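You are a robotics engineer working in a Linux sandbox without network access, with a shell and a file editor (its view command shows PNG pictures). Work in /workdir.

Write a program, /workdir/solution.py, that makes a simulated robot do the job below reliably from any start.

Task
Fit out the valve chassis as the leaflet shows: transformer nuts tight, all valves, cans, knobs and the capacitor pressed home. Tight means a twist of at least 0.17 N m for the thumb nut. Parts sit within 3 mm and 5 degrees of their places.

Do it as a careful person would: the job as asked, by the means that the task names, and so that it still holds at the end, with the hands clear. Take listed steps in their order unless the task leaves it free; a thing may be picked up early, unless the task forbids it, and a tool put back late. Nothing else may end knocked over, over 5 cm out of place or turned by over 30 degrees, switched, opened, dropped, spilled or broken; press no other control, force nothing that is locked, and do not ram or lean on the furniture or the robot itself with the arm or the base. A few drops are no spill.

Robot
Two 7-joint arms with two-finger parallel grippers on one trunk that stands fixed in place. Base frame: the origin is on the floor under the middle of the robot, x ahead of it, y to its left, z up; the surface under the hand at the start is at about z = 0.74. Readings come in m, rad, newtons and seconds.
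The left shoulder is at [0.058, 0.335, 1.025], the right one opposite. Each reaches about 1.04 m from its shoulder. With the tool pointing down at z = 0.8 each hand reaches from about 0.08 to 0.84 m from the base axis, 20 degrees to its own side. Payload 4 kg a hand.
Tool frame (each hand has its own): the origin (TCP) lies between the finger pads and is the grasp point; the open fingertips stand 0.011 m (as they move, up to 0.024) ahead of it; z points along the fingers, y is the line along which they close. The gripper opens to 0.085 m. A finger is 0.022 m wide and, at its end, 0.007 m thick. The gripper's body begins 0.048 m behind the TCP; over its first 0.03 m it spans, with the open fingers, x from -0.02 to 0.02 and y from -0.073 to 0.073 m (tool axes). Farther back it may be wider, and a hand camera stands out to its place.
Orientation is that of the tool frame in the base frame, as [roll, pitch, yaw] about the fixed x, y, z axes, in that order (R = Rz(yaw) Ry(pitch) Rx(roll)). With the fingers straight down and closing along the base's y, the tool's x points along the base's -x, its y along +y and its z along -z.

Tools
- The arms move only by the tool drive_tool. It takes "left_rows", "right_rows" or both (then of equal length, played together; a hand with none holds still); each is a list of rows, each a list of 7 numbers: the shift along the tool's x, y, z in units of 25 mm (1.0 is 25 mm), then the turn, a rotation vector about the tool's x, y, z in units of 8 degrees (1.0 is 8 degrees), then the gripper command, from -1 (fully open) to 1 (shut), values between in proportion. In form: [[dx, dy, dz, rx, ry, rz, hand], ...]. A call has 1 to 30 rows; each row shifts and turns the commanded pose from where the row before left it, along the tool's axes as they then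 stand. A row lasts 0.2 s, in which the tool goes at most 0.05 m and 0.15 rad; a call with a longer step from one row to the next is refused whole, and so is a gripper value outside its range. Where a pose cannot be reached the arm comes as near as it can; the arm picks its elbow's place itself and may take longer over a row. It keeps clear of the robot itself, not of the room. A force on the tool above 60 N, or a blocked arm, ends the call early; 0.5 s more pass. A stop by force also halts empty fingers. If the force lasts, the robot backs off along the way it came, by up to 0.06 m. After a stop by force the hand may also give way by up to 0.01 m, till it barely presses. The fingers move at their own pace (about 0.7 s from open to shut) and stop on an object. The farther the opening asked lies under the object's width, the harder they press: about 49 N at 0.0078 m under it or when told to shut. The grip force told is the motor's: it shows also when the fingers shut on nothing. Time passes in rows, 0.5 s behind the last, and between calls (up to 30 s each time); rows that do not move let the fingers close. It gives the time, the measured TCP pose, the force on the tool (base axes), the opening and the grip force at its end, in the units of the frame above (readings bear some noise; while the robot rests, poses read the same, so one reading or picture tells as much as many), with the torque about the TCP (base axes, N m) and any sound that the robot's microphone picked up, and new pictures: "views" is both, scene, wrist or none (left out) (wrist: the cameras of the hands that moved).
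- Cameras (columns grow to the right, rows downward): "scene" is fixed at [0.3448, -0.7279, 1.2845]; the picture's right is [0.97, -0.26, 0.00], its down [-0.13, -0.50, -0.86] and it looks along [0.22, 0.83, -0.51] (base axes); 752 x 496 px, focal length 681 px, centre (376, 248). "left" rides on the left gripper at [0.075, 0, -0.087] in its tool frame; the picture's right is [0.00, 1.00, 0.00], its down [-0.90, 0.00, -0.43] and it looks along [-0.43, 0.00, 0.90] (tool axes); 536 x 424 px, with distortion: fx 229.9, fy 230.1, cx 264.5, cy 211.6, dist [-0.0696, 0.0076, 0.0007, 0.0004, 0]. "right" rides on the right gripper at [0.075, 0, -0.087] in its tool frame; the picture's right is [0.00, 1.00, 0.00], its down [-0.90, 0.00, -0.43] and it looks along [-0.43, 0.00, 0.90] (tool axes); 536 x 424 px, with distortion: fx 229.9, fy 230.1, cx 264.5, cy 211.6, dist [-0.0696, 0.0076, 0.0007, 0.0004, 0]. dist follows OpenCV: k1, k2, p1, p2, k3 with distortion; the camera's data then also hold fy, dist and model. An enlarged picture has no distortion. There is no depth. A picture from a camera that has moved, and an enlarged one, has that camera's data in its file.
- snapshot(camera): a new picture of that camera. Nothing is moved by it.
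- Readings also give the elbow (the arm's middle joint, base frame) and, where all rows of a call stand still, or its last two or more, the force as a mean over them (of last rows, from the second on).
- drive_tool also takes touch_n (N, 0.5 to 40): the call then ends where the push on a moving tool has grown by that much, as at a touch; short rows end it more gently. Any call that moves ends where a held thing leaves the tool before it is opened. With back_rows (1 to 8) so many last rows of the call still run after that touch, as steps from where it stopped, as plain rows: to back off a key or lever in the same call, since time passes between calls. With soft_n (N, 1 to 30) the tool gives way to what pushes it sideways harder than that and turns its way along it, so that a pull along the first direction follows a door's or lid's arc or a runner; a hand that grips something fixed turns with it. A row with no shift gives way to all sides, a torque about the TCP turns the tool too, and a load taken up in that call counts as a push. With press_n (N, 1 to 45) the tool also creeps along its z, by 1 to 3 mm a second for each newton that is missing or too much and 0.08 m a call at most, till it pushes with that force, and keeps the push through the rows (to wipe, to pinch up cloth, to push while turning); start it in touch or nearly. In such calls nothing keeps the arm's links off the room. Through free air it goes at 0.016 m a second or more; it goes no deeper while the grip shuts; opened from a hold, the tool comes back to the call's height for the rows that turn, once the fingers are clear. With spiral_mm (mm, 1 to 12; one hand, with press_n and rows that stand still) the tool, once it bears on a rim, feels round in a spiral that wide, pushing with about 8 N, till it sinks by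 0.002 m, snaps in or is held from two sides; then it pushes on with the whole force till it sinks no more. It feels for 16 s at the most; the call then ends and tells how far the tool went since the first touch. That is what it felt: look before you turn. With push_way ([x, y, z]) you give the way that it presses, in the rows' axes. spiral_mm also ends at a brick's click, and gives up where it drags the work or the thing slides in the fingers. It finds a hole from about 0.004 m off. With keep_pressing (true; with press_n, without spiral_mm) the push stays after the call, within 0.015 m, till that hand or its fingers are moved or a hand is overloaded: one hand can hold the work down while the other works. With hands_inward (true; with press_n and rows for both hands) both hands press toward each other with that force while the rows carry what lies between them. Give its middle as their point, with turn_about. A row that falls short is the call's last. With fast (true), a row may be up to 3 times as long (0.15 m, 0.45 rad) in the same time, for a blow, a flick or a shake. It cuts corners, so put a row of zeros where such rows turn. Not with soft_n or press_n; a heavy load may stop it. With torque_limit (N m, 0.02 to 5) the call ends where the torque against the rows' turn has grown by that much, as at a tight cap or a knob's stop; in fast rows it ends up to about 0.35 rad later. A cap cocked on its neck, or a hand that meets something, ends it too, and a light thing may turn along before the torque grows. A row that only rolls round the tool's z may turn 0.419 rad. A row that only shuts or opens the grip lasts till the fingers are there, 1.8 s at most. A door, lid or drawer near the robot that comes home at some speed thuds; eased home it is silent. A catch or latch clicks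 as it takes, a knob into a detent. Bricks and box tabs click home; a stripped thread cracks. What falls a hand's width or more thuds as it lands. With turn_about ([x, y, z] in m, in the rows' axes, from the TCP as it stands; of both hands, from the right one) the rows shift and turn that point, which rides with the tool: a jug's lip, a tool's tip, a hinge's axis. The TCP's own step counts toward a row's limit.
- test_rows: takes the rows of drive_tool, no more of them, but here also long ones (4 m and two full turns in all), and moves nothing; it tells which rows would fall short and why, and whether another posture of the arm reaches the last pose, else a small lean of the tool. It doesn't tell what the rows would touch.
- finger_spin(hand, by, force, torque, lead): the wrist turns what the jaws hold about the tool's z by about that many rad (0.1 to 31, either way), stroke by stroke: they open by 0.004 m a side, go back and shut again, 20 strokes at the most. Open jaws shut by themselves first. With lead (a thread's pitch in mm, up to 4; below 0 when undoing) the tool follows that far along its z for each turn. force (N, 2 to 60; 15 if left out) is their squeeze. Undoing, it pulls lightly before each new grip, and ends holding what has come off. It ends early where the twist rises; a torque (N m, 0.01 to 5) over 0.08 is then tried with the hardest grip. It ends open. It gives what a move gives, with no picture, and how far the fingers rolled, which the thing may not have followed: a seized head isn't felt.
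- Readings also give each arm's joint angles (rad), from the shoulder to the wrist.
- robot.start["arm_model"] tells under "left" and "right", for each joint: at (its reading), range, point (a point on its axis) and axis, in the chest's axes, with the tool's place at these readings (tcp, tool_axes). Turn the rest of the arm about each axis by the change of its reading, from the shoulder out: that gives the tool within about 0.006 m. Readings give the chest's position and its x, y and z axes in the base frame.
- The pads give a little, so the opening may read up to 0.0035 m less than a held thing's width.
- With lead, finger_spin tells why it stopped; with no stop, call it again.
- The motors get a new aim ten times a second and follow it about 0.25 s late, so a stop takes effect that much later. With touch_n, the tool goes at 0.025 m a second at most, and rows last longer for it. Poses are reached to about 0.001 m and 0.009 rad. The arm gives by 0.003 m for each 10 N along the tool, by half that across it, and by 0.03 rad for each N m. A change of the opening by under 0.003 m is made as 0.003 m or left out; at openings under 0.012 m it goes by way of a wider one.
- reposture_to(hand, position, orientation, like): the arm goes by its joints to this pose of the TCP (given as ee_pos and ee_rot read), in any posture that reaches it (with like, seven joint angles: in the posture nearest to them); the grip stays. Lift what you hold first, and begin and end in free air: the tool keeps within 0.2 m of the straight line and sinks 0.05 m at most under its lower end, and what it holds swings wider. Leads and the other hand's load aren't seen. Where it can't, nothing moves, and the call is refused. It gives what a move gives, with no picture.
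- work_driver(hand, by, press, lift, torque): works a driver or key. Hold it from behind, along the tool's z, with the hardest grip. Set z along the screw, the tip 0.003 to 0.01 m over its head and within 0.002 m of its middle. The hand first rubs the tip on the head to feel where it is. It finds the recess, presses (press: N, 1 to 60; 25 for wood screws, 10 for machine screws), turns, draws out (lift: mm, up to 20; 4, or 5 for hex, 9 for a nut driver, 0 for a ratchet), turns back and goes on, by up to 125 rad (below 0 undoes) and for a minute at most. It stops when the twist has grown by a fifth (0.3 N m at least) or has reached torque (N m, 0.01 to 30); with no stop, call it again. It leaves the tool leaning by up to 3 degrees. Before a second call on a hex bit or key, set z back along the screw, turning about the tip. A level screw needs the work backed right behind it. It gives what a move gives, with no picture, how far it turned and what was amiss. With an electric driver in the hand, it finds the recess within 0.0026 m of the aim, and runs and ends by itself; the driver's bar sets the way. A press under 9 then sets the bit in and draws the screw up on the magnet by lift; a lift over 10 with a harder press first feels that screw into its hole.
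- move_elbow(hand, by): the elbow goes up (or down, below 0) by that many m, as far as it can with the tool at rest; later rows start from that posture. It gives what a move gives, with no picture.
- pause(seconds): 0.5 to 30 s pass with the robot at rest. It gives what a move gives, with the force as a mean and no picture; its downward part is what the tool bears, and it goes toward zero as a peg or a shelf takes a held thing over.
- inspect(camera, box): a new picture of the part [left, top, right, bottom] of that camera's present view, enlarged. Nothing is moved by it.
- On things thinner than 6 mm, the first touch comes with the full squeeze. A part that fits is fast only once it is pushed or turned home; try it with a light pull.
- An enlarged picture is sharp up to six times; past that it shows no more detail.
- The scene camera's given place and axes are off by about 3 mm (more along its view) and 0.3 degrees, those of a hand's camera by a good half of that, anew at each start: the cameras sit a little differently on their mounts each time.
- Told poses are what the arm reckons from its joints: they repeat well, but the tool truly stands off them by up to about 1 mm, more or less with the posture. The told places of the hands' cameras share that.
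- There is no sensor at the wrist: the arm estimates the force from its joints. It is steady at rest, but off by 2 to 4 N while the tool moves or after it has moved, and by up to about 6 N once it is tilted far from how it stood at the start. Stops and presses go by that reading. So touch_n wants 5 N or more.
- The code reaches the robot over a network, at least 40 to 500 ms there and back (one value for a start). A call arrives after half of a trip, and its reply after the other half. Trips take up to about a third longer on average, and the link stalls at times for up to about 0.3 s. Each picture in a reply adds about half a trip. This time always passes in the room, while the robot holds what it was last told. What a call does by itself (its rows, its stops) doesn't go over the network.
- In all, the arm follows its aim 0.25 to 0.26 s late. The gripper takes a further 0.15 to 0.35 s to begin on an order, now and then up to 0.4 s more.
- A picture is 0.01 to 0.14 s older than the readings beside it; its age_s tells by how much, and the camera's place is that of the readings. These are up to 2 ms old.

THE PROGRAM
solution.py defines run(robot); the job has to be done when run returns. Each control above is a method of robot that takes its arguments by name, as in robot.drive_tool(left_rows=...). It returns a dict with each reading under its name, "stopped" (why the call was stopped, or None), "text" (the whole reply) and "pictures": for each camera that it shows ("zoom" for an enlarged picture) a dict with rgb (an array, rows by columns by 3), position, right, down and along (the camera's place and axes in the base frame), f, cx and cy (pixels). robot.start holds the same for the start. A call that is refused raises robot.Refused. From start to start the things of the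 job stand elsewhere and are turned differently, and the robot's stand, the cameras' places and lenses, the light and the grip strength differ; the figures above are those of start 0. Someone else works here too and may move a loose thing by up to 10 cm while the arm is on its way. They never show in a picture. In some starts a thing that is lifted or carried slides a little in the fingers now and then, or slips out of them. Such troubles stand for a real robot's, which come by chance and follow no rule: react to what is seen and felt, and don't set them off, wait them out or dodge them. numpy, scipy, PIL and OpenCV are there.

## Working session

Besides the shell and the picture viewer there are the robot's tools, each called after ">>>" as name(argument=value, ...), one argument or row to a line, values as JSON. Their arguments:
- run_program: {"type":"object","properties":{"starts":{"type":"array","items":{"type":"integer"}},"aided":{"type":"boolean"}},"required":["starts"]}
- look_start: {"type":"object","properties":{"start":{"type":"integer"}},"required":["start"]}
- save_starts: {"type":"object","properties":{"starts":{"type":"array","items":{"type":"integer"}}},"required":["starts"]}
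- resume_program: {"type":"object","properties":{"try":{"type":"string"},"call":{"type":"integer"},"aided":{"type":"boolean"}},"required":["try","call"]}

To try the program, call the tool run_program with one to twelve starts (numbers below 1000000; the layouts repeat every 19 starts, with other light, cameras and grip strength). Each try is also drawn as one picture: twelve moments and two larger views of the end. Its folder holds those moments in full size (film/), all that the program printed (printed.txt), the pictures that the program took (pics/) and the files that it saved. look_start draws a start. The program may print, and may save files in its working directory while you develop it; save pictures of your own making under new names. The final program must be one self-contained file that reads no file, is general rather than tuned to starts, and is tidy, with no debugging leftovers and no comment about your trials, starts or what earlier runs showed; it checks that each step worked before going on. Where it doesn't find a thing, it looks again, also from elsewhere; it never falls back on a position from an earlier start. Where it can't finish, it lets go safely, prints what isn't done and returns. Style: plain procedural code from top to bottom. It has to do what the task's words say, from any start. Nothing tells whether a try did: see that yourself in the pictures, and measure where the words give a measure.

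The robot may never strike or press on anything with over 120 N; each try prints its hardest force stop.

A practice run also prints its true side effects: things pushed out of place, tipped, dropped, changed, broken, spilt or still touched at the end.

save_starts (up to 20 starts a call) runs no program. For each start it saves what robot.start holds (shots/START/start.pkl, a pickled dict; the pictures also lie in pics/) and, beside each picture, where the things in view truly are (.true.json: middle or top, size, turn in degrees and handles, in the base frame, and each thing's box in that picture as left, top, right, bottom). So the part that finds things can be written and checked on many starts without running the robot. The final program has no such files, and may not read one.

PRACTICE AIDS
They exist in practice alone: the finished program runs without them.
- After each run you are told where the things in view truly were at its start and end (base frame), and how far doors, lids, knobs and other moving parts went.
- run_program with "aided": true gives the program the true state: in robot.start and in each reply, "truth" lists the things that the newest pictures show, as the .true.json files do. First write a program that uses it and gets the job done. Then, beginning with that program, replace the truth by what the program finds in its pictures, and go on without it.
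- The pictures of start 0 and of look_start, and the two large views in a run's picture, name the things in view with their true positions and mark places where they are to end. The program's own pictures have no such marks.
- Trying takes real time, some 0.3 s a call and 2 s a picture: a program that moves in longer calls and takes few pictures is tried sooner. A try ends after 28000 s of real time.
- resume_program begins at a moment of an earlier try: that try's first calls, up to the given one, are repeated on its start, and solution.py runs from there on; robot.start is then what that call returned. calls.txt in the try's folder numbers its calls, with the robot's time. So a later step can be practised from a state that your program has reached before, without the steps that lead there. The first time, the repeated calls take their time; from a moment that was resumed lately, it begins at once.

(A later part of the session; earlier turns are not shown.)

>>> run_program(
  starts=[424,425,426,427,428,429,430,431,432,433,434,435],
  aided=false,
)

```text
start 424: the program ran to its end; ended at 1232 s after 427 calls; force stops 0; side effects: none; picture: runs/046_start424/film.png
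truly, at the start (base frame, m): valve chassis middle [0.519, 0.024, 0.785], turned -3.0 degrees; mains transformer middle [0.846, 0.338, 0.758], turned 90.0 degrees; small valve middle [0.659, -0.169, 0.749], turned 101.0 degrees; small valve middle [0.477, -0.116, 0.749], turned -175.0 degrees; small valve middle [0.495, -0.217, 0.749], turned -42.0 degrees; tall valve middle [0.593, -0.461, 0.751], turned 32.0 degrees; tall valve middle [0.699, -0.427, 0.751], turned -139.0 degrees; tall valve middle [0.495, -0.27, 0.751], turned 145.0 degrees; large valve middle [0.769, -0.176, 0.755], turned 27.0 degrees; copper coil can middle [0.514, 0.315, 0.753], turned 88.0 degrees; copper coil can middle [0.485, 0.185, 0.753], turned 57.0 degrees; smoothing capacitor middle [0.371, 0.236, 0.755], turned -135.0 degrees; screening can middle [0.831, -0.334, 0.753], turned -48.0 degrees; screening can middle [0.717, -0.306, 0.753], turned 161.0 degrees; screening can middle [0.738, -0.08, 0.753], turned 157.0 degrees; control knob middle [0.769, 0.009, 0.749], turned -29.0 degrees
truly, at the end (base frame, m): valve chassis middle [0.518, 0.023, 0.785], turned -3.0 degrees; mains transformer middle [0.411, 0.054, 0.804], turned 177.0 degrees; small valve middle [0.478, 0.023, 0.813], turned -130.0 degrees; small valve middle [0.558, 0.019, 0.813], turned 169.0 degrees; small valve middle [0.637, 0.015, 0.813], turned -116.0 degrees; tall valve middle [0.541, 0.074, 0.824], turned -100.0 degrees; tall valve middle [0.59, 0.072, 0.824], turned -101.0 degrees; tall valve middle [0.64, 0.069, 0.824], turned -74.0 degrees; large valve middle [0.483, 0.077, 0.832], turned -89.0 degrees; copper coil can middle [0.598, 0.017, 0.816], turned 41.0 degrees; copper coil can middle [0.518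, 0.021, 0.816], turned 119.0 degrees; smoothing capacitor middle [0.407, -0.025, 0.82], turned -138.0 degrees; screening can middle [0.638, 0.015, 0.816], turned -137.0 degrees; screening can middle [0.478, 0.023, 0.816], turned -152.0 degrees; screening can middle [0.558, 0.019, 0.816], turned -151.0 degrees; control knob middle [0.615, -0.039, 0.799], turned -92.0 degrees

start 425: the program ran to its end; ended at 1210 s after 451 calls; force stops 0; side effects: none; picture: runs/046_start425/film.png
truly, at the start (base frame, m): valve chassis middle [0.514, 0.19, 0.785], turned -3.0 degrees; mains transformer middle [0.745, 0.612, 0.758], turned -2.0 degrees; small valve middle [0.555, 0.061, 0.749], turned 50.0 degrees; small valve middle [0.486, -0.133, 0.749], turned 118.0 degrees; small valve middle [0.699, -0.213, 0.749], turned -18.0 degrees; tall valve middle [0.739, -0.041, 0.751], turned 79.0 degrees; tall valve middle [0.551, -0.32, 0.751], turned -23.0 degrees; tall valve middle [0.501, -0.066, 0.751], turned 60.0 degrees; large valve middle [0.853, -0.223, 0.755], turned -138.0 degrees; copper coil can middle [0.483, 0.349, 0.753], turned -15.0 degrees; copper coil can middle [0.707, 0.238, 0.753], turned -106.0 degrees; smoothing capacitor middle [0.673, 0.524, 0.755], turned -35.0 degrees; screening can middle [0.616, 0.039, 0.753], turned 71.0 degrees; screening can middle [0.825, -0.126, 0.753], turned 41.0 degrees; screening can middle [0.618, -0.346, 0.753], turned -49.0 degrees; control knob middle [0.737, 0.35, 0.749], turned -79.0 degrees
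truly, at the end (base frame, m): valve chassis middle [0.514, 0.19, 0.785], turned -3.0 degrees; mains transformer middle [0.407, 0.222, 0.804], turned -3.0 degrees; small valve middle [0.474, 0.19, 0.813], turned -130.0 degrees; small valve middle [0.554, 0.186, 0.813], turned -85.0 degrees; small valve middle [0.634, 0.182, 0.813], turned -115.0 degrees; tall valve middle [0.636, 0.236, 0.824], turned -58.0 degrees; tall valve middle [0.537, 0.241, 0.824], turned -85.0 degrees; tall valve middle [0.586, 0.239, 0.824], turned -71.0 degrees; large valve middle [0.478, 0.244, 0.832], turned -96.0 degrees; copper coil can middle [0.514, 0.188, 0.816], turned 117.0 degrees; copper coil can middle [0.594, 0.184, 0.816], turned -156.0 degrees; smoothing capacitor middle [0.403, 0.141, 0.82], turned 147.0 degrees; screening can middle [0.554, 0.186, 0.816], turned -153.0 degrees; screening can middle [0.634, 0.182, 0.816], turned -138.0 degrees; screening can middle [0.474, 0.19, 0.816], turned -152.0 degrees; control knob middle [0.611, 0.128, 0.799], turned -71.0 degrees

start 426: the program ran to its end; ended at 1456 s after 474 calls; force stops 0; side effects: none; picture: runs/046_start426/film.png
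truly, at the start (base frame, m): valve chassis middle [0.59, 0.0, 0.785], turned -90.0 degrees; mains transformer middle [0.708, 0.21, 0.758], turned -154.0 degrees; small valve middle [0.725, -0.153, 0.749], turned -34.0 degrees; small valve middle [0.751, -0.298, 0.749], turned -12.0 degrees; small valve middle [0.711, -0.328, 0.749], turned -38.0 degrees; tall valve middle [0.747, -0.429, 0.751], turned 155.0 degrees; tall valve middle [0.762, -0.04, 0.751], turned 8.0 degrees; tall valve middle [0.8, -0.269, 0.751], turned 161.0 degrees; large valve middle [0.373, -0.309, 0.755], turned -26.0 degrees; copper coil can middle [0.521, 0.204, 0.753], turned -29.0 degrees; copper coil can middle [0.517, 0.45, 0.753], turned 175.0 degrees; smoothing capacitor middle [0.716, 0.32, 0.755], turned -10.0 degrees; screening can middle [0.737, 0.051, 0.753], turned 93.0 degrees; screening can middle [0.747, -0.1, 0.753], turned -77.0 degrees; screening can middle [0.751, -0.353, 0.753], turned 10.0 degrees; control knob middle [0.752, 0.381, 0.749], turned -47.0 degrees
truly, at the end (base frame, m): valve chassis middle [0.589, 0.001, 0.785], turned -90.0 degrees; mains transformer middle [0.615, 0.11, 0.804], turned -90.0 degrees; small valve middle [0.587, 0.041, 0.813], turned -98.0 degrees; small valve middle [0.587, -0.039, 0.813], turned -97.0 degrees; small valve middle [0.588, -0.119, 0.813], turned -142.0 degrees; tall valve middle [0.641, -0.018, 0.824], turned -112.0 degrees; tall valve middle [0.641, -0.069, 0.824], turned 114.0 degrees; tall valve middle [0.642, -0.118, 0.824], turned -130.0 degrees; large valve middle [0.64, 0.04, 0.832], turned -107.0 degrees; copper coil can middle [0.588, -0.079, 0.816], turned 139.0 degrees; copper coil can middle [0.587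, 0.001, 0.816], turned 30.0 degrees; smoothing capacitor middle [0.534, 0.109, 0.82], turned 134.0 degrees; screening can middle [0.588, -0.119, 0.816], turned 106.0 degrees; screening can middle [0.587, -0.039, 0.816], turned -108.0 degrees; screening can middle [0.587, 0.041, 0.816], turned -120.0 degrees; control knob middle [0.533, -0.099, 0.799], turned -32.0 degrees
Setback: the small valve is no longer where it was.

start 427: the program ran to its end; ended at 1261 s after 410 calls; force stops 0; side effects: none; picture: runs/046_start427/film.png
truly, at the start (base frame, m): valve chassis middle [0.558, 0.105, 0.785], turned -99.0 degrees; mains transformer middle [0.759, 0.478, 0.758], turned -23.0 degrees; small valve middle [0.719, -0.045, 0.749], turned 99.0 degrees; small valve middle [0.77, -0.335, 0.749], turned 61.0 degrees; small valve middle [0.499, -0.239, 0.749], turned -87.0 degrees; tall valve middle [0.838, -0.3, 0.751], turned 7.0 degrees; tall valve middle [0.733, 0.067, 0.751], turned -18.0 degrees; tall valve middle [0.753, -0.142, 0.751], turned -79.0 degrees; large valve middle [0.494, -0.295, 0.755], turned 88.0 degrees; copper coil can middle [0.728, 0.231, 0.753], turned 75.0 degrees; copper coil can middle [0.491, 0.442, 0.753], turned 16.0 degrees; smoothing capacitor middle [0.668, 0.369, 0.755], turned -65.0 degrees; screening can middle [0.689, -0.105, 0.753], turned 64.0 degrees; screening can middle [0.786, -0.198, 0.753], turned 167.0 degrees; screening can middle [0.785, -0.275, 0.753], turned -10.0 degrees; control knob middle [0.585, 0.558, 0.749], turned 104.0 degrees
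truly, at the end (base frame, m): valve chassis middle [0.558, 0.105, 0.785], turned -99.0 degrees; mains transformer middle [0.601, 0.207, 0.804], turned 81.0 degrees; small valve middle [0.55, 0.066, 0.813], turned -79.0 degrees; small valve middle [0.562, 0.145, 0.813], turned -92.0 degrees; tall valve middle [0.591, -0.021, 0.824], turned -108.0 degrees; tall valve middle [0.599, 0.028, 0.824], turned 161.0 degrees; tall valve middle [0.606, 0.078, 0.824], turned -121.0 degrees; large valve middle [0.615, 0.135, 0.832], turned -137.0 degrees; copper coil can middle [0.556, 0.105, 0.816], turned 158.0 degrees; copper coil can middle [0.544, 0.026, 0.816], turned 141.0 degrees; smoothing capacitor middle [0.521, 0.22, 0.82], turned 141.0 degrees; screening can middle [0.538, -0.013, 0.816], turned -129.0 degrees; screening can middle [0.562, 0.145, 0.816], turned -114.0 degrees; screening can middle [0.55, 0.066, 0.816], turned -101.0 degrees; control knob middle [0.499, 0.094, 0.799], turned 90.0 degrees; control knob middle [0.486, 0.015, 0.799], turned -84.0 degrees

start 428: the program ran to its end; ended at 2229 s after 1051 calls; force stops 0; side effects: none; picture: runs/046_start428/film.png
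truly, at the start (base frame, m): valve chassis middle [0.467, 0.119, 0.785], turned 49.0 degrees; mains transformer middle [0.67, 0.511, 0.758], turned 90.0 degrees; small valve middle [0.706, -0.346, 0.749], turned 91.0 degrees; small valve middle [0.709, -0.003, 0.749], turned 63.0 degrees; small valve middle [0.758, -0.303, 0.749], turned 65.0 degrees; tall valve middle [0.748, -0.185, 0.751], turned -133.0 degrees; tall valve middle [0.487, -0.267, 0.751], turned -146.0 degrees; tall valve middle [0.633, -0.373, 0.751], turned -163.0 degrees; large valve middle [0.842, -0.218, 0.755], turned 134.0 degrees; copper coil can middle [0.862, 0.419, 0.753], turned -27.0 degrees; copper coil can middle [0.689, 0.306, 0.753], turned 123.0 degrees; smoothing capacitor middle [0.478, 0.542, 0.755], turned 42.0 degrees; screening can middle [0.731, 0.153, 0.753], turned -75.0 degrees; screening can middle [0.471, -0.102, 0.753], turned 93.0 degrees; screening can middle [0.704, -0.249, 0.769], turned -97.0 degrees; control knob middle [0.716, 0.413, 0.749], turned -75.0 degrees
truly, at the end (base frame, m): valve chassis middle [0.467, 0.119, 0.785], turned 49.0 degrees; mains transformer middle [0.377, 0.055, 0.804], turned 49.0 degrees; small valve middle [0.442, 0.087, 0.813], turned -93.0 degrees; small valve middle [0.547, 0.209, 0.813], turned -76.0 degrees; small valve middle [0.494, 0.148, 0.813], turned -93.0 degrees; tall valve middle [0.473, 0.206, 0.824], turned -63.0 degrees; tall valve middle [0.506, 0.244, 0.824], turned -64.0 degrees; tall valve middle [0.44, 0.168, 0.824], turned -63.0 degrees; large valve middle [0.403, 0.124, 0.832], turned -93.0 degrees; copper coil can middle [0.862, 0.419, 0.753], turned -27.0 degrees; copper coil can middle [0.689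, 0.306, 0.753], turned 123.0 degrees; smoothing capacitor middle [0.437, 0.002, 0.82], turned 129.0 degrees; screening can middle [0.731, 0.153, 0.753], turned -75.0 degrees; screening can middle [0.58, 0.0, 0.769], turned 170.0 degrees; screening can middle [0.442, 0.088, 0.817], turned -124.0 degrees; control knob middle [0.716, 0.413, 0.749], turned -75.0 degrees
Setback: the transformer slipped out of the fingers.
Setback: the screening can came out again.
Setback: the screening can does not find its socket.
Setback: the screening can does not find its socket.
Setback: the screening can does not find its socket.
Setback: the screening can does not find its socket.
Setback: the screening can does not find its socket.
Setback: the screening can does not find its socket.
Setback: the screening can does not find its socket.
Setback: the screening can does not find its socket.
Setback: the screening can is no longer where it was.
Setback: the screening can is no longer where it was.
Setback: the screening can does not find its socket.
Not done: screening can.
Not done: screening can.
Not done: screening can.
Not done: coil can.
Not done: coil can.
Not done: knob.
Not done: knob.

start 429: the program ran to its end; ended at 1347 s after 535 calls; force stops 0; side effects: none; picture: runs/046_start429/film.png
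truly, at the start (base frame, m): valve chassis middle [0.528, 0.115, 0.785], turned -65.0 degrees; mains transformer middle [0.756, 0.463, 0.758], turned 178.0 degrees; small valve middle [0.688, -0.177, 0.749], turned 79.0 degrees; small valve middle [0.753, -0.198, 0.749], turned -91.0 degrees; small valve middle [0.482, -0.288, 0.749], turned 132.0 degrees; tall valve middle [0.744, -0.28, 0.751], turned 74.0 degrees; tall valve middle [0.738, -0.114, 0.751], turned 176.0 degrees; tall valve middle [0.729, -0.327, 0.751], turned 133.0 degrees; large valve middle [0.506, -0.384, 0.755], turned 120.0 degrees; copper coil can middle [0.795, 0.365, 0.753], turned -121.0 degrees; copper coil can middle [0.674, 0.521, 0.753], turned 72.0 degrees; smoothing capacitor middle [0.516, 0.571, 0.755], turned 88.0 degrees; screening can middle [0.828, -0.164, 0.753], turned -132.0 degrees; screening can middle [0.73, 0.029, 0.753], turned 168.0 degrees; screening can middle [0.741, -0.38, 0.753], turned 135.0 degrees; control knob middle [0.715, 0.143, 0.749], turned -50.0 degrees
truly, at the end (base frame, m): valve chassis middle [0.528, 0.114, 0.785], turned -65.0 degrees; mains transformer middle [0.505, 0.222, 0.804], turned -65.0 degrees; small valve middle [0.578, 0.005, 0.813], turned 71.0 degrees; small valve middle [0.509, 0.15, 0.813], turned -72.0 degrees; tall valve middle [0.584, 0.119, 0.824], turned -132.0 degrees; tall valve middle [0.627, 0.028, 0.824], turned -114.0 degrees; tall valve middle [0.605, 0.074, 0.824], turned -88.0 degrees; large valve middle [0.559, 0.171, 0.832], turned -88.0 degrees; copper coil can middle [0.561, 0.041, 0.816], turned -175.0 degrees; copper coil can middle [0.526, 0.113, 0.816], turned 55.0 degrees; smoothing capacitor middle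 [0.433, 0.188, 0.82], turned 147.0 degrees; screening can middle [0.544, 0.077, 0.816], turned -94.0 degrees; screening can middle [0.578, 0.005, 0.816], turned 130.0 degrees; screening can middle [0.509, 0.15, 0.816], turned -110.0 degrees; control knob middle [0.52, 0.0, 0.799], turned -45.0 degrees; control knob middle [0.485, 0.072, 0.799], turned -60.0 degrees
Setback: the nut slipped out of the fingers.
Setback: the nut had to be tipped over.
Setback: the small valve does not snap in.

start 430: the program ran to its end; ended at 1311 s after 510 calls; force stops 0; side effects: none; picture: runs/046_start430/film.png
truly, at the start (base frame, m): valve chassis middle [0.572, 0.131, 0.785], turned -177.0 degrees; mains transformer middle [0.788, 0.356, 0.758], turned 110.0 degrees; small valve middle [0.736, -0.289, 0.749], turned 76.0 degrees; small valve middle [0.554, -0.338, 0.749], turned 111.0 degrees; small valve middle [0.639, -0.394, 0.749], turned 68.0 degrees; tall valve middle [0.748, -0.158, 0.751], turned 88.0 degrees; tall valve middle [0.524, -0.056, 0.751], turned -135.0 degrees; tall valve middle [0.757, -0.231, 0.751], turned -101.0 degrees; large valve middle [0.735, -0.071, 0.755], turned 133.0 degrees; copper coil can middle [0.852, 0.515, 0.753], turned 22.0 degrees; copper coil can middle [0.883, 0.42, 0.753], turned 122.0 degrees; smoothing capacitor middle [0.469, 0.473, 0.755], turned -167.0 degrees; screening can middle [0.492, -0.156, 0.753], turned 68.0 degrees; screening can middle [0.797, -0.412, 0.753], turned 60.0 degrees; screening can middle [0.84, -0.277, 0.753], turned -81.0 degrees; control knob middle [0.696, 0.461, 0.749], turned 106.0 degrees
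truly, at the end (base frame, m): valve chassis middle [0.572, 0.131, 0.785], turned -177.0 degrees; mains transformer middle [0.682, 0.112, 0.804], turned 3.0 degrees; small valve middle [0.612, 0.135, 0.813], turned -125.0 degrees; small valve middle [0.532, 0.131, 0.813], turned -94.0 degrees; small valve middle [0.452, 0.127, 0.813], turned -96.0 degrees; tall valve middle [0.455, 0.073, 0.824], turned -80.0 degrees; tall valve middle [0.555, 0.078, 0.824], turned -95.0 degrees; tall valve middle [0.505, 0.076, 0.824], turned -95.0 degrees; large valve middle [0.613, 0.081, 0.832], turned -106.0 degrees; copper coil can middle [0.572, 0.133, 0.816], turned 89.0 degrees; copper coil can middle [0.492, 0.129, 0.816], turned 52.0 degrees; smoothing capacitor middle [0.675, 0.191, 0.821], turned 121.0 degrees; screening can middle [0.612, 0.135, 0.816], turned -145.0 degrees; screening can middle [0.532, 0.131, 0.816], turned -155.0 degrees; screening can middle [0.452, 0.127, 0.816], turned -128.0 degrees; control knob middle [0.549, 0.187, 0.799], turned 59.0 degrees
Setback: the capacitor does not snap in.
Setback: the jaws did not close on a capacitor.

start 431: the program ran to its end; ended at 1187 s after 430 calls; force stops 0; side effects: none; picture: runs/046_start431/film.png
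truly, at the start (base frame, m): valve chassis middle [0.59, 0.0, 0.785], turned -90.0 degrees; mains transformer middle [0.702, 0.471, 0.758], turned 108.0 degrees; small valve middle [0.746, -0.099, 0.749], turned -145.0 degrees; small valve middle [0.791, -0.381, 0.749], turned 85.0 degrees; small valve middle [0.478, -0.273, 0.749], turned 108.0 degrees; tall valve middle [0.718, 0.091, 0.751], turned 120.0 degrees; tall valve middle [0.685, -0.44, 0.751], turned -149.0 degrees; tall valve middle [0.479, -0.187, 0.751], turned -125.0 degrees; large valve middle [0.391, -0.234, 0.755], turned 167.0 degrees; copper coil can middle [0.684, 0.254, 0.753], turned 39.0 degrees; copper coil can middle [0.499, 0.415, 0.753], turned 89.0 degrees; smoothing capacitor middle [0.372, 0.369, 0.755], turned 60.0 degrees; screening can middle [0.724, -0.201, 0.753], turned -35.0 degrees; screening can middle [0.717, -0.386, 0.753], turned -8.0 degrees; screening can middle [0.869, -0.382, 0.753], turned 9.0 degrees; control knob middle [0.405, 0.255, 0.749], turned 97.0 degrees
truly, at the end (base frame, m): valve chassis middle [0.59, 0.0, 0.785], turned -90.0 degrees; mains transformer middle [0.615, 0.107, 0.804], turned 90.0 degrees; small valve middle [0.588, -0.04, 0.813], turned -98.0 degrees; small valve middle [0.588, -0.12, 0.813], turned 129.0 degrees; small valve middle [0.587, 0.04, 0.813], turned -98.0 degrees; tall valve middle [0.641, -0.07, 0.824], turned 147.0 degrees; tall valve middle [0.642, -0.119, 0.824], turned -112.0 degrees; tall valve middle [0.641, -0.02, 0.824], turned 158.0 degrees; large valve middle [0.641, 0.039, 0.832], turned -97.0 degrees; copper coil can middle [0.588, 0.0, 0.816], turned 31.0 degrees; copper coil can middle [0.588, -0.08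, 0.816], turned 150.0 degrees; smoothing capacitor middle [0.535, 0.108, 0.82], turned 134.0 degrees; screening can middle [0.588, -0.04, 0.816], turned -120.0 degrees; screening can middle [0.587, 0.04, 0.816], turned -119.0 degrees; screening can middle [0.588, -0.12, 0.816], turned 105.0 degrees; control knob middle [0.533, -0.02, 0.799], turned 58.0 degrees

start 432: the program ran to its end; ended at 1234 s after 432 calls; force stops 0; side effects: none; picture: runs/046_start432/film.png
truly, at the start (base frame, m): valve chassis middle [0.498, 0.107, 0.785], turned -6.0 degrees; mains transformer middle [0.477, 0.299, 0.758], turned -29.0 degrees; small valve middle [0.489, -0.059, 0.749], turned 159.0 degrees; small valve middle [0.607, -0.333, 0.749], turned 100.0 degrees; small valve middle [0.585, -0.022, 0.749], turned 64.0 degrees; tall valve middle [0.804, -0.168, 0.751], turned 87.0 degrees; tall valve middle [0.694, -0.323, 0.751], turned -87.0 degrees; tall valve middle [0.755, -0.209, 0.751], turned 13.0 degrees; large valve middle [0.798, -0.078, 0.755], turned 98.0 degrees; copper coil can middle [0.48, 0.533, 0.753], turned -143.0 degrees; copper coil can middle [0.743, 0.118, 0.753], turned 145.0 degrees; smoothing capacitor middle [0.473, 0.631, 0.755], turned 36.0 degrees; screening can middle [0.404, -0.071, 0.753], turned 169.0 degrees; screening can middle [0.699, -0.123, 0.769], turned -98.0 degrees; screening can middle [0.747, -0.004, 0.753], turned -48.0 degrees; control knob middle [0.691, 0.565, 0.749], turned 99.0 degrees
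truly, at the end (base frame, m): valve chassis middle [0.498, 0.107, 0.785], turned -6.0 degrees; mains transformer middle [0.394, 0.145, 0.804], turned 174.0 degrees; small valve middle [0.538, 0.101, 0.813], turned -89.0 degrees; small valve middle [0.617, 0.093, 0.813], turned -118.0 degrees; tall valve middle [0.623, 0.147, 0.824], turned -89.0 degrees; tall valve middle [0.523, 0.157, 0.824], turned -89.0 degrees; tall valve middle [0.573, 0.152, 0.824], turned -88.0 degrees; large valve middle [0.466, 0.163, 0.832], turned -88.0 degrees; copper coil can middle [0.498, 0.105, 0.816], turned 114.0 degrees; copper coil can middle [0.577, 0.097, 0.816], turned 54.0 degrees; smoothing capacitor middle [0.385, 0.064, 0.82], turned 143.0 degrees; screening can middle [0.538, 0.101, 0.816], turned 144.0 degrees; screening can middle [0.458, 0.109, 0.816], turned -55.0 degrees; screening can middle [0.617, 0.093, 0.816], turned -129.0 degrees; control knob middle [0.592, 0.04, 0.799], turned 104.0 degrees; control knob middle [0.512, 0.048, 0.799], turned 87.0 degrees

start 433: the program ran to its end; ended at 1357 s after 486 calls; force stops 0; side effects: none; picture: runs/046_start433/film.png
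truly, at the start (base frame, m): valve chassis middle [0.593, 0.096, 0.785], turned -90.0 degrees; mains transformer middle [0.719, 0.457, 0.758], turned -85.0 degrees; small valve middle [0.497, -0.141, 0.749], turned 179.0 degrees; small valve middle [0.638, -0.397, 0.749], turned -157.0 degrees; small valve middle [0.675, -0.144, 0.749], turned 168.0 degrees; tall valve middle [0.513, -0.261, 0.751], turned 175.0 degrees; tall valve middle [0.733, -0.103, 0.751], turned -63.0 degrees; tall valve middle [0.705, -0.372, 0.751], turned -47.0 degrees; large valve middle [0.342, -0.091, 0.755], turned -170.0 degrees; copper coil can middle [0.464, 0.505, 0.753], turned 133.0 degrees; copper coil can middle [0.485, 0.3, 0.753], turned -4.0 degrees; smoothing capacitor middle [0.655, 0.328, 0.755], turned 117.0 degrees; screening can middle [0.914, -0.147, 0.753], turned 131.0 degrees; screening can middle [0.812, -0.152, 0.769], turned -114.0 degrees; screening can middle [0.778, -0.225, 0.753], turned 87.0 degrees; control knob middle [0.74, 0.229, 0.749], turned 18.0 degrees
truly, at the end (base frame, m): valve chassis middle [0.593, 0.096, 0.785], turned -90.0 degrees; mains transformer middle [0.62, 0.204, 0.804], turned -90.0 degrees; small valve middle [0.59, 0.056, 0.813], turned -98.0 degrees; small valve middle [0.591, 0.136, 0.813], turned -82.0 degrees; small valve middle [0.591, -0.024, 0.813], turned -98.0 degrees; tall valve middle [0.644, -0.024, 0.824], turned 146.0 degrees; tall valve middle [0.644, 0.026, 0.824], turned -113.0 degrees; tall valve middle [0.645, 0.076, 0.824], turned -113.0 degrees; large valve middle [0.645, 0.134, 0.832], turned -82.0 degrees; copper coil can middle [0.591, 0.016, 0.816], turned 150.0 degrees; copper coil can middle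 [0.591, 0.096, 0.816], turned 153.0 degrees; smoothing capacitor middle [0.538, 0.204, 0.82], turned 66.0 degrees; screening can middle [0.591, -0.024, 0.816], turned -120.0 degrees; screening can middle [0.591, 0.136, 0.816], turned -79.0 degrees; screening can middle [0.591, 0.056, 0.816], turned -133.0 degrees; control knob middle [0.536, -0.004, 0.799], turned 11.0 degrees
Setback: the jaws did not close on a capacitor.

start 434: the program ran to its end; ended at 1330 s after 495 calls; force stops 0; side effects: none; picture: runs/046_start434/film.png
truly, at the start (base frame, m): valve chassis middle [0.478, 0.227, 0.785], turned 18.0 degrees; mains transformer middle [0.756, 0.637, 0.758], turned -86.0 degrees; small valve middle [0.739, 0.077, 0.749], turned 93.0 degrees; small valve middle [0.762, -0.24, 0.749], turned -153.0 degrees; small valve middle [0.721, -0.224, 0.749], turned 129.0 degrees; tall valve middle [0.503, -0.075, 0.751], turned 171.0 degrees; tall valve middle [0.767, -0.105, 0.751], turned -125.0 degrees; tall valve middle [0.696, 0.031, 0.751], turned 111.0 degrees; large valve middle [0.516, -0.274, 0.755], turned -134.0 degrees; copper coil can middle [0.677, 0.523, 0.753], turned -28.0 degrees; copper coil can middle [0.416, 0.577, 0.753], turned -128.0 degrees; smoothing capacitor middle [0.38, 0.453, 0.755], turned -32.0 degrees; screening can middle [0.792, -0.003, 0.753], turned -24.0 degrees; screening can middle [0.697, 0.146, 0.753], turned -60.0 degrees; screening can middle [0.71, -0.12, 0.753], turned 27.0 degrees; control knob middle [0.444, 0.381, 0.749], turned 173.0 degrees
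truly, at the end (base frame, m): valve chassis middle [0.478, 0.227, 0.785], turned 18.0 degrees; mains transformer middle [0.367, 0.219, 0.804], turned 18.0 degrees; small valve middle [0.44, 0.212, 0.813], turned 162.0 degrees; small valve middle [0.516, 0.237, 0.813], turned -79.0 degrees; small valve middle [0.592, 0.261, 0.813], turned -94.0 degrees; tall valve middle [0.481, 0.282, 0.824], turned -91.0 degrees; tall valve middle [0.576, 0.313, 0.824], turned -65.0 degrees; tall valve middle [0.528, 0.297, 0.824], turned 148.0 degrees; large valve middle [0.425, 0.265, 0.832], turned -80.0 degrees; copper coil can middle [0.478, 0.225, 0.816], turned 138.0 degrees; copper coil can middle [0.554, 0.249, 0.816], turned 138.0 degrees; smoothing capacitor middle [0.391, 0.142, 0.82], turned 135.0 degrees; screening can middle [0.592, 0.262, 0.816], turned -117.0 degrees; screening can middle [0.516, 0.237, 0.816], turned 153.0 degrees; screening can middle [0.44, 0.213, 0.816], turned -132.0 degrees; control knob middle [0.59, 0.203, 0.799], turned 121.0 degrees
Setback: the jaws did not close on a nut.

start 435: the program ran to its end; ended at 1243 s after 432 calls; force stops 0; side effects: none; picture: runs/046_start435/film.png
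truly, at the start (base frame, m): valve chassis middle [0.533, 0.15, 0.785], turned 179.0 degrees; mains transformer middle [0.856, 0.422, 0.758], turned -12.0 degrees; small valve middle [0.541, -0.247, 0.749], turned -14.0 degrees; small valve middle [0.749, -0.049, 0.749], turned 168.0 degrees; small valve middle [0.73, 0.023, 0.749], turned -48.0 degrees; tall valve middle [0.641, -0.023, 0.751], turned -22.0 degrees; tall valve middle [0.682, 0.041, 0.751], turned 124.0 degrees; tall valve middle [0.746, -0.159, 0.751], turned -88.0 degrees; large valve middle [0.477, -0.381, 0.755], turned -76.0 degrees; copper coil can middle [0.638, 0.296, 0.753], turned 44.0 degrees; copper coil can middle [0.732, 0.3, 0.753], turned 131.0 degrees; smoothing capacitor middle [0.614, 0.566, 0.755], turned 4.0 degrees; screening can middle [0.513, -0.008, 0.753], turned -26.0 degrees; screening can middle [0.419, -0.054, 0.753], turned 43.0 degrees; screening can middle [0.894, -0.235, 0.753], turned 158.0 degrees; control knob middle [0.427, 0.364, 0.749], turned 162.0 degrees
truly, at the end (base frame, m): valve chassis middle [0.533, 0.151, 0.785], turned 179.0 degrees; mains transformer middle [0.641, 0.122, 0.804], turned -1.0 degrees; small valve middle [0.413, 0.156, 0.813], turned -114.0 degrees; small valve middle [0.493, 0.154, 0.813], turned -95.0 degrees; tall valve middle [0.512, 0.099, 0.824], turned -99.0 degrees; tall valve middle [0.412, 0.102, 0.824], turned 155.0 degrees; tall valve middle [0.462, 0.1, 0.824], turned -99.0 degrees; large valve middle [0.569, 0.098, 0.832], turned -100.0 degrees; copper coil can middle [0.453, 0.155, 0.816], turned 59.0 degrees; copper coil can middle [0.533, 0.153, 0.816], turned 119.0 degrees; smoothing capacitor middle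 [0.642, 0.202, 0.82], turned 135.0 degrees; screening can middle [0.573, 0.152, 0.816], turned -151.0 degrees; screening can middle [0.493, 0.154, 0.816], turned 149.0 degrees; screening can middle [0.413, 0.156, 0.816], turned -136.0 degrees; control knob middle [0.515, 0.208, 0.799], turned -129.0 degrees; control knob middle [0.435, 0.21, 0.799], turned 68.0 degrees
```

```bash
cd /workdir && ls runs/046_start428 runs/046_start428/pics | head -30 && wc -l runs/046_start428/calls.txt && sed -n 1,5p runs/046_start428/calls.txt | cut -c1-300
```

```text
runs/046_start428:
calls.txt
film
film.png
pics
printed.txt
solution.py

runs/046_start428/pics:
000_left.json
000_left.png
000_right.json
000_right.png
000_scene.json
000_scene.png
004_zoom.json
004_zoom.png
005_zoom.json
005_zoom.png
007_zoom.json
007_zoom.png
008_zoom.json
008_zoom.png
011_zoom.json
011_zoom.png
012_zoom.json
012_zoom.png
014_zoom.json
014_zoom.png
015_zoom.json
1051 runs/046_start428/calls.txt
1 2.5 s move_elbow
2 8.8 s drive_tool
3 9.1 s inspect
4 9.6 s inspect
5 12.3 s drive_tool
```

```bash
cd /workdir && cat src/70_act.py
```

```text
# ---------------------------------------------------------------- handling parts

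def heard(job, sound):
    return sound in job.now.get("heard", "")


def close_on(job, hand, width):
    """Shut the jaws. Tells whether they hold something of this width; if not, they open again and back off."""
    if -0.0033 < set_grip(job, hand, 0.0) - width < 0.06 * width:
        return True
    let_go(job, hand, max(width + 0.01 - job.now[hand + "_width"], 0.006))
    glide(job, hand, backed_off(job.aim[hand], 0.05))
    return False


def feel_toward(job, hand, goal):
    """Go gently to a pose; if something is in the way, back out."""
    start = job.aim[hand]
    if glide(job, hand, goal, touch_n=10) and apart(job.aim[hand], goal)[0] > 0.004:
        glide(job, hand, start)
        raise Trouble("something is in the way of the fingers")


def take_hold(job, hand, part, rest):
    """Note how a part sits in the jaws, and how it would rest if it were put down."""
    job.hold[hand] = hold_of(part, pose_of(job, hand))
    job.hold[hand].rest = rest


def lift(job, hand, part):
    """Raise the part in the jaws, gently. Tells whether it came up, and goes back if it proves to be fast."""
    start, most = job.aim[hand], 20 if part.kind == "transformer" else 9
    if glide(job, hand, within_reach(hand, shifted(start, 0.025 * UP), part.kind), touch_n=most):
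        glide(job, hand, start)
        return False
    job.failed_grasps.pop()
    return True


def settle_grasp(job, plan, place):
    """Look at a part from above its grasp and choose the grasp again, till the choice or what is seen stays the same.

    It gives the last plan, with the hand over that grasp."""
    part = plan.part
    ends_unknown = place and is_lying(part) and not SHAPES[part.kind].dome
    for looks in range(5):
        job.opening[plan.hand], centre, axis = plan.way.opening, part.centre, part.axes[:, 2]
        if ends_unknown:
            look_at_end(job, plan.hand, part)
        else:
            send(job, plan.hand, plan.hover)
            look_closely(job, plan.hand, part)
        ends_unknown, earlier, plan = False, plan, plan_pick(job, part, place)
        if plan.cost == np.inf:
            job.failed_grasps.append(earlier.way.pose)
            raise Trouble(f"there is no room for the fingers round the {part.kind}")
        if alike(job.aim[plan.hand], plan.hover, 0.025, 0.3):
            return plan
        if looks >= 2 and np.linalg.norm(part.centre - centre) < 0.004 and part.axes[:, 2] @ axis > 0.99:
            job.opening[plan.hand] = plan.way.opening
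            send(job, plan.hand, plan.hover)
            return plan
    job.failed_grasps.append(plan.way.pose)
    raise Trouble(f"the {part.kind} looks different each time")


def pick(job, plan, place):
    """Take a part, by the grasp that proves best from near by. Gives the plan that was followed."""
    plan = settle_grasp(job, plan, place)
    hand, part, pose = plan.hand, plan.part, plan.way.pose
    job.opening[hand] = plan.way.opening
    job.failed_grasps.append(pose)
    glide(job, hand, backed_off(pose, 0.035))
    feel_toward(job, hand, pose)
    if not close_on(job, hand, plan.way.width):
        job.ghosts.append(part)
        raise Trouble(f"the jaws did not close on a {part.kind}")
    job.loose = [other for other in job.loose if other is not part]
    take_hold(job, hand, part, tipped(plan.hold) if capsized(part) else carried(plan.hold, pose).axes)
    return plan


def nudge(job, part):
    """Draw a hemmed-in part toward the open, with the shut fingertips lightly on top of it."""
    hand, pose, shift = plan_nudge(job, part)
    job.opening[hand] = 0.0
    send(job, hand, shifted(pose, 0.06 * UP))
    if glide(job, hand, shifted(pose, -0.008 * UP), touch_n=6) and height_above(job, hand, pose) < 0.008:
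        touching = shifted(job.aim[hand], -0.003 * UP)
        drive(job, {hand: [touching] + line_to(touching, shifted(touching, shift), 0.004)}, soft_n=12)
    withdraw(job, hand, 0.05)


def put_aside(job, hand, pickers):
    """Set the held part down on the bench."""
    hold, pose = job.hold[hand], plan_aside(job, hand, pickers)
    send(job, hand, shifted(pose, 0.03 * UP))
    glide(job, hand, shifted(pose, -0.012 * UP), touch_n=7)
    let_go(job, hand, 0.014)
    job.loose.append(carried(hold, pose))
    withdraw(job, hand, 0.05)


def hand_over(job, giver, receiving):
    """The other hand takes the part over its top. Both pairs of jaws centre it, one across the other."""
    taker, model = OTHER[giver], SHAPES[receiving.kind]
    giving, taking, waiting = plan_handover(job, giver, receiving)
    job.opening[taker] = 2 * model.radius + 0.028
    travel(job, {giver: giving, taker: waiting})
    feel_toward(job, taker, taking)
    if not close_on(job, taker, 2 * model.radius):
        raise Trouble(f"the other hand did not get hold of the {receiving.kind}")
    take_hold(job, taker, carried(job.hold[giver], pose_of(job, giver)), np.eye(3))
    let_go(job, giver, 0.02)
    glide(job, giver, backed_off(giving, 0.06))


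# ---------------------------------------------------------------- fitting parts

def approach(job, hand, place):
    """Carry the held part over its place and measure the chassis from there. Gives the pose that brings it home.

    If too little of the chassis shows there, the other hand looks for it."""
    hold = job.hold[hand]
    rise = hover_rise(job, hold.kind, place) * UP
    for looked_round in (False, True):
        angle = best_placing(job, hand, hold, place)[1]
        if angle is None:
            raise Trouble(f"the place of the {hold.kind} is out of reach")
        planned = carrying(hold, spot_on(job.chassis, *place), job.chassis.axes @ yawed(angle))
        send(job, hand, within_reach(hand, shifted(planned, rise)))
        view = look(job, hand, spot_on(job.chassis, *place[:2], PLATE), zoom=1.15)
        part = carried(hold, pose_of(job, hand))
        if hold.kind in CANS and not top_shows(view, part):
            swap_ends(hold)
            hold.rest = hold.rest @ HALF_TURN
            raise Trouble(f"the {hold.kind} is held the wrong way up")
        if fit_chassis(job, [view], 0.008, [part]) >= 2 or looked_round:
            break
        find_chassis_again(job, OTHER[hand])
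    home = carrying(hold, spot_on(job.chassis, *place), job.chassis.axes @ yawed(angle))
    glide(job, hand, within_reach(hand, shifted(home, rise)))
    return home


def height_above(job, hand, home):
    return job.now[hand + "_ee_pos"][2] - home[0][2]


def lower(job, hand, home, entry, force):
    """Go down till the part, which may first touch `entry` above its home, bears on something."""
    glide(job, hand, within_reach(hand, shifted(home, (entry + 0.012) * UP)))
    glide(job, hand, shifted(home, -0.012 * UP), touch_n=force)


def push(job, hand, way, force, rows, **options):
    """Press with this force. Unless the call ends in a stop, the arm's aim is left beyond the tool by its give."""
    start = job.aim[hand]
    stopped = drive(job, {hand: [start] * rows}, press_n=force, push_way=(way @ start[1]).tolist(), **options)
    job.give = way * (0.0 if stopped else max(job.now[hand + "_force"][2], 0) / ARM_STIFFNESS)


def press(job, hand, force, rows=5, slant=PRESS_SLANT):
    """Press down, slanting toward the shoulder against the arm's outward give. Tells whether something snapped in.

    It eases off at the end, so that the arm won't spring forward when the jaws open."""
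    way = unit(slant * unit((SHOULDER[hand] - job.aim[hand][0]) * [1, 1, 0]) - UP)
    push(job, hand, way, force, rows)
    snapped = heard(job, "snap")
    push(job, hand, way, 8, 3)
    return snapped or heard(job, "snap")


def withdraw(job, hand, rise):
    """Go straight up from where the tool stands."""
    start = pose_of(job, hand)
    job.aim[hand], job.give = shifted(job.aim[hand], job.give), np.zeros(3)
    drive(job, {hand: [start] + line_to(start, within_reach(hand, shifted(start, rise * UP)), 0.025)})
    job.aim[hand] = pose_of(job, hand)


def drop_over_stud(job, hand, home, entry, seated, force):
    """Lower a part over its stud, and feel round for the stud if the part stops more than `seated` above its home.

    A part that has slid down in the jaws stays higher, but once on the stud it no longer wanders with the spiral."""
    lower(job, hand, home, entry, force)
    if height_above(job, hand, home) > seated:
        touching = pose_of(job, hand)
        push(job, hand, -UP, 10, 3, spiral_mm=3)
        wandered = not job.now["stopped"] and apart(touching, pose_of(job, hand))[0] > 0.0016
        if height_above(job, hand, home) > seated + (0.002 if wandered else 0.006):
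            raise Trouble(f"the {job.hold[hand].kind} does not go over its stud")


def seat_transformer(job, hand, home):
    drop_over_stud(job, hand, home, 0.046, 0.012, 12)
    let_go(job, hand, 0.01)


def set_nut_on(job, hand, home):
    """Set the nut on its stud and run it down."""
    drop_over_stud(job, hand, home, 0.011, 0.0072, 6)
    nut = carried(job.hold[hand], pose_of(job, hand))
    let_go(job, hand, 0.008)
    withdraw(job, hand, 0.003)
    job.turned = 0.0
    tighten(job, hand, nut.centre, home[1])


def tighten(job, hand, centre, axes):
    """Take a nut on its stud by its upper part, and turn it till it has run down the thread and is tight."""
    height = TABLE + 0.0906 + tip_ahead(0.025)
    feel_toward(job, hand, (np.array([*centre[:2], height]), axes))
    for _ in range(6):
        job.now = job.robot.finger_spin(hand=hand, by=20, force=15, torque=0.25, lead=0.8)
        job.aim[hand], job.opening[hand] = pose_of(job, hand), job.now[hand + "_width"]
        job.turned += job.now["fingers rolled"]
        stop = job.now["stopped"] or ""
        if "nothing" in stop or job.opening[hand] < 0.028:
            break
        if "twist" in stop and job.turned > 15:
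            return
        if "twist" in stop:
            job.now = job.robot.finger_spin(hand=hand, by=-3, force=30)
            job.aim[hand] = pose_of(job, hand)
        elif job.aim[hand][0][2] < height - 0.0045:
            glide(job, hand, shifted(job.aim[hand], (height - 0.004 - job.aim[hand][0][2]) * UP))
    let_go(job, hand, 0.034 - job.now[hand + "_width"])
    raise Trouble("the nut did not run down its stud")


def press_harder(job, hand, home):
    """Press a part that stands in its socket for longer and, if need be, with more force than the jaws can hold.

    A valve then slides up in them till the palm bears on its dome; a flat top is pressed with the fingertips."""
    part = carried(job.hold[hand], home)
    model = SHAPES[part.kind]
    if press(job, hand, GRIP_SHARE * job.now[hand + "_grip_force"], rows=10):
        return let_go(job, hand, 0.008)
    if not model.dome:
        on_top = part.centre + model.length / 2 * UP - home[1] @ lowest_tip(home[1]), home[1]
        let_go(job, hand, 0.008)
        withdraw(job, hand, 0.02 - height_above(job, hand, on_top))
        set_grip(job, hand, 0.0)
        lower(job, hand, on_top, 0.002, 6)
        if height_above(job, hand, on_top) < -0.008:
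            raise Trouble(f"the {part.kind} did not stay in its socket")
    slant = PRESS_SLANT / 2 if model.dome else PRESS_SLANT
    if not heard(job, "snap") and not press(job, hand, 45, rows=15, slant=slant):
        raise Trouble(f"the {part.kind} does not snap in")
    if model.dome:
        let_go(job, hand, 0.008)


def press_home(job, hand, home):
    """Press the held part in. If it doesn't snap in, try all round, and press harder where it is in its socket."""
    hold, heights = job.hold[hand], []
    entry = {"screening can": 0.054, "knob": 0.011}.get(hold.kind, 0.0065)
    offsets = [np.zeros(3)] + [0.0022 * heading(angle) for angle in np.radians([0, 180, 60, 240, 120, 300])]
    offsets += [far * offset for far in (2, 3) for offset in offsets[1:3]]
    for offset in offsets * 2:
        goal = shifted(home, home[1] @ offset * [1, 1, 0])
        lower(job, hand, goal, entry, 6)
        if hold.kind == "screening can" and 0.009 < height_above(job, hand, home) < 0.03:
            push(job, hand, -UP, 12, 5)
        touched, force = height_above(job, hand, home), GRIP_SHARE * job.now[hand + "_grip_force"]
        if touched < 0.03 and (heard(job, "snap") or press(job, hand, force)):
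            return let_go(job, hand, 0.008)
        heights.append(height_above(job, hand, home))
        sank = heights[-1] < max(0.001, min(max(touched, *heights[-3:]) - 0.0023, 0.011))
        lowest = len(heights) >= len(offsets) and heights[-1] < min(min(heights) + 0.0006, max(heights) - 0.001)
        if touched < 0.03 and (sank or lowest or hold.kind == "screening can"):
            return press_harder(job, hand, goal)
        if len(heights) == len(offsets) and (np.ptp(heights) < 0.001 or min(heights) > 0.03):
            break
        withdraw(job, hand, 0.01)
    raise Trouble(f"the {hold.kind} does not find its socket")


def finish_in_place(job, hand, part, kind, place):
    """A part that is fast at its place is pressed as far home as it goes; a nut has caught its thread."""
    try:
        if part.kind != kind or np.linalg.norm(part.centre - spot_on(job.chassis, *place)) > 0.012:
            raise Trouble(f"the {part.kind} does not come up")
        if kind == "nut":
            let_go(job, hand, 0.008)
            tighten(job, hand, part.centre, tool_axes(job.aim[hand][1][:, 0], -UP))
        else:
            with suppress(Trouble):
                press_harder(job, hand, job.aim[hand])
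    finally:
        if job.hold[hand]:
            let_go(job, hand, 0.008)
        withdraw(job, hand, 0.06)
    job.fitted.append((kind, place))


def install(job, hand, place):
    """Bring the held part to its place and make it fast there."""
    kind = job.hold[hand].kind
    home = approach(job, hand, place)
    try:
        {"transformer": seat_transformer, "nut": set_nut_on}.get(kind, press_home)(job, hand, home)
    finally:
        withdraw(job, hand, max(hover_rise(job, kind, place) - height_above(job, hand, home), 0.01))
    if heard(job, "pop"):
        raise Trouble(f"the {kind} came out again")
    job.fitted.append((kind, place))
```

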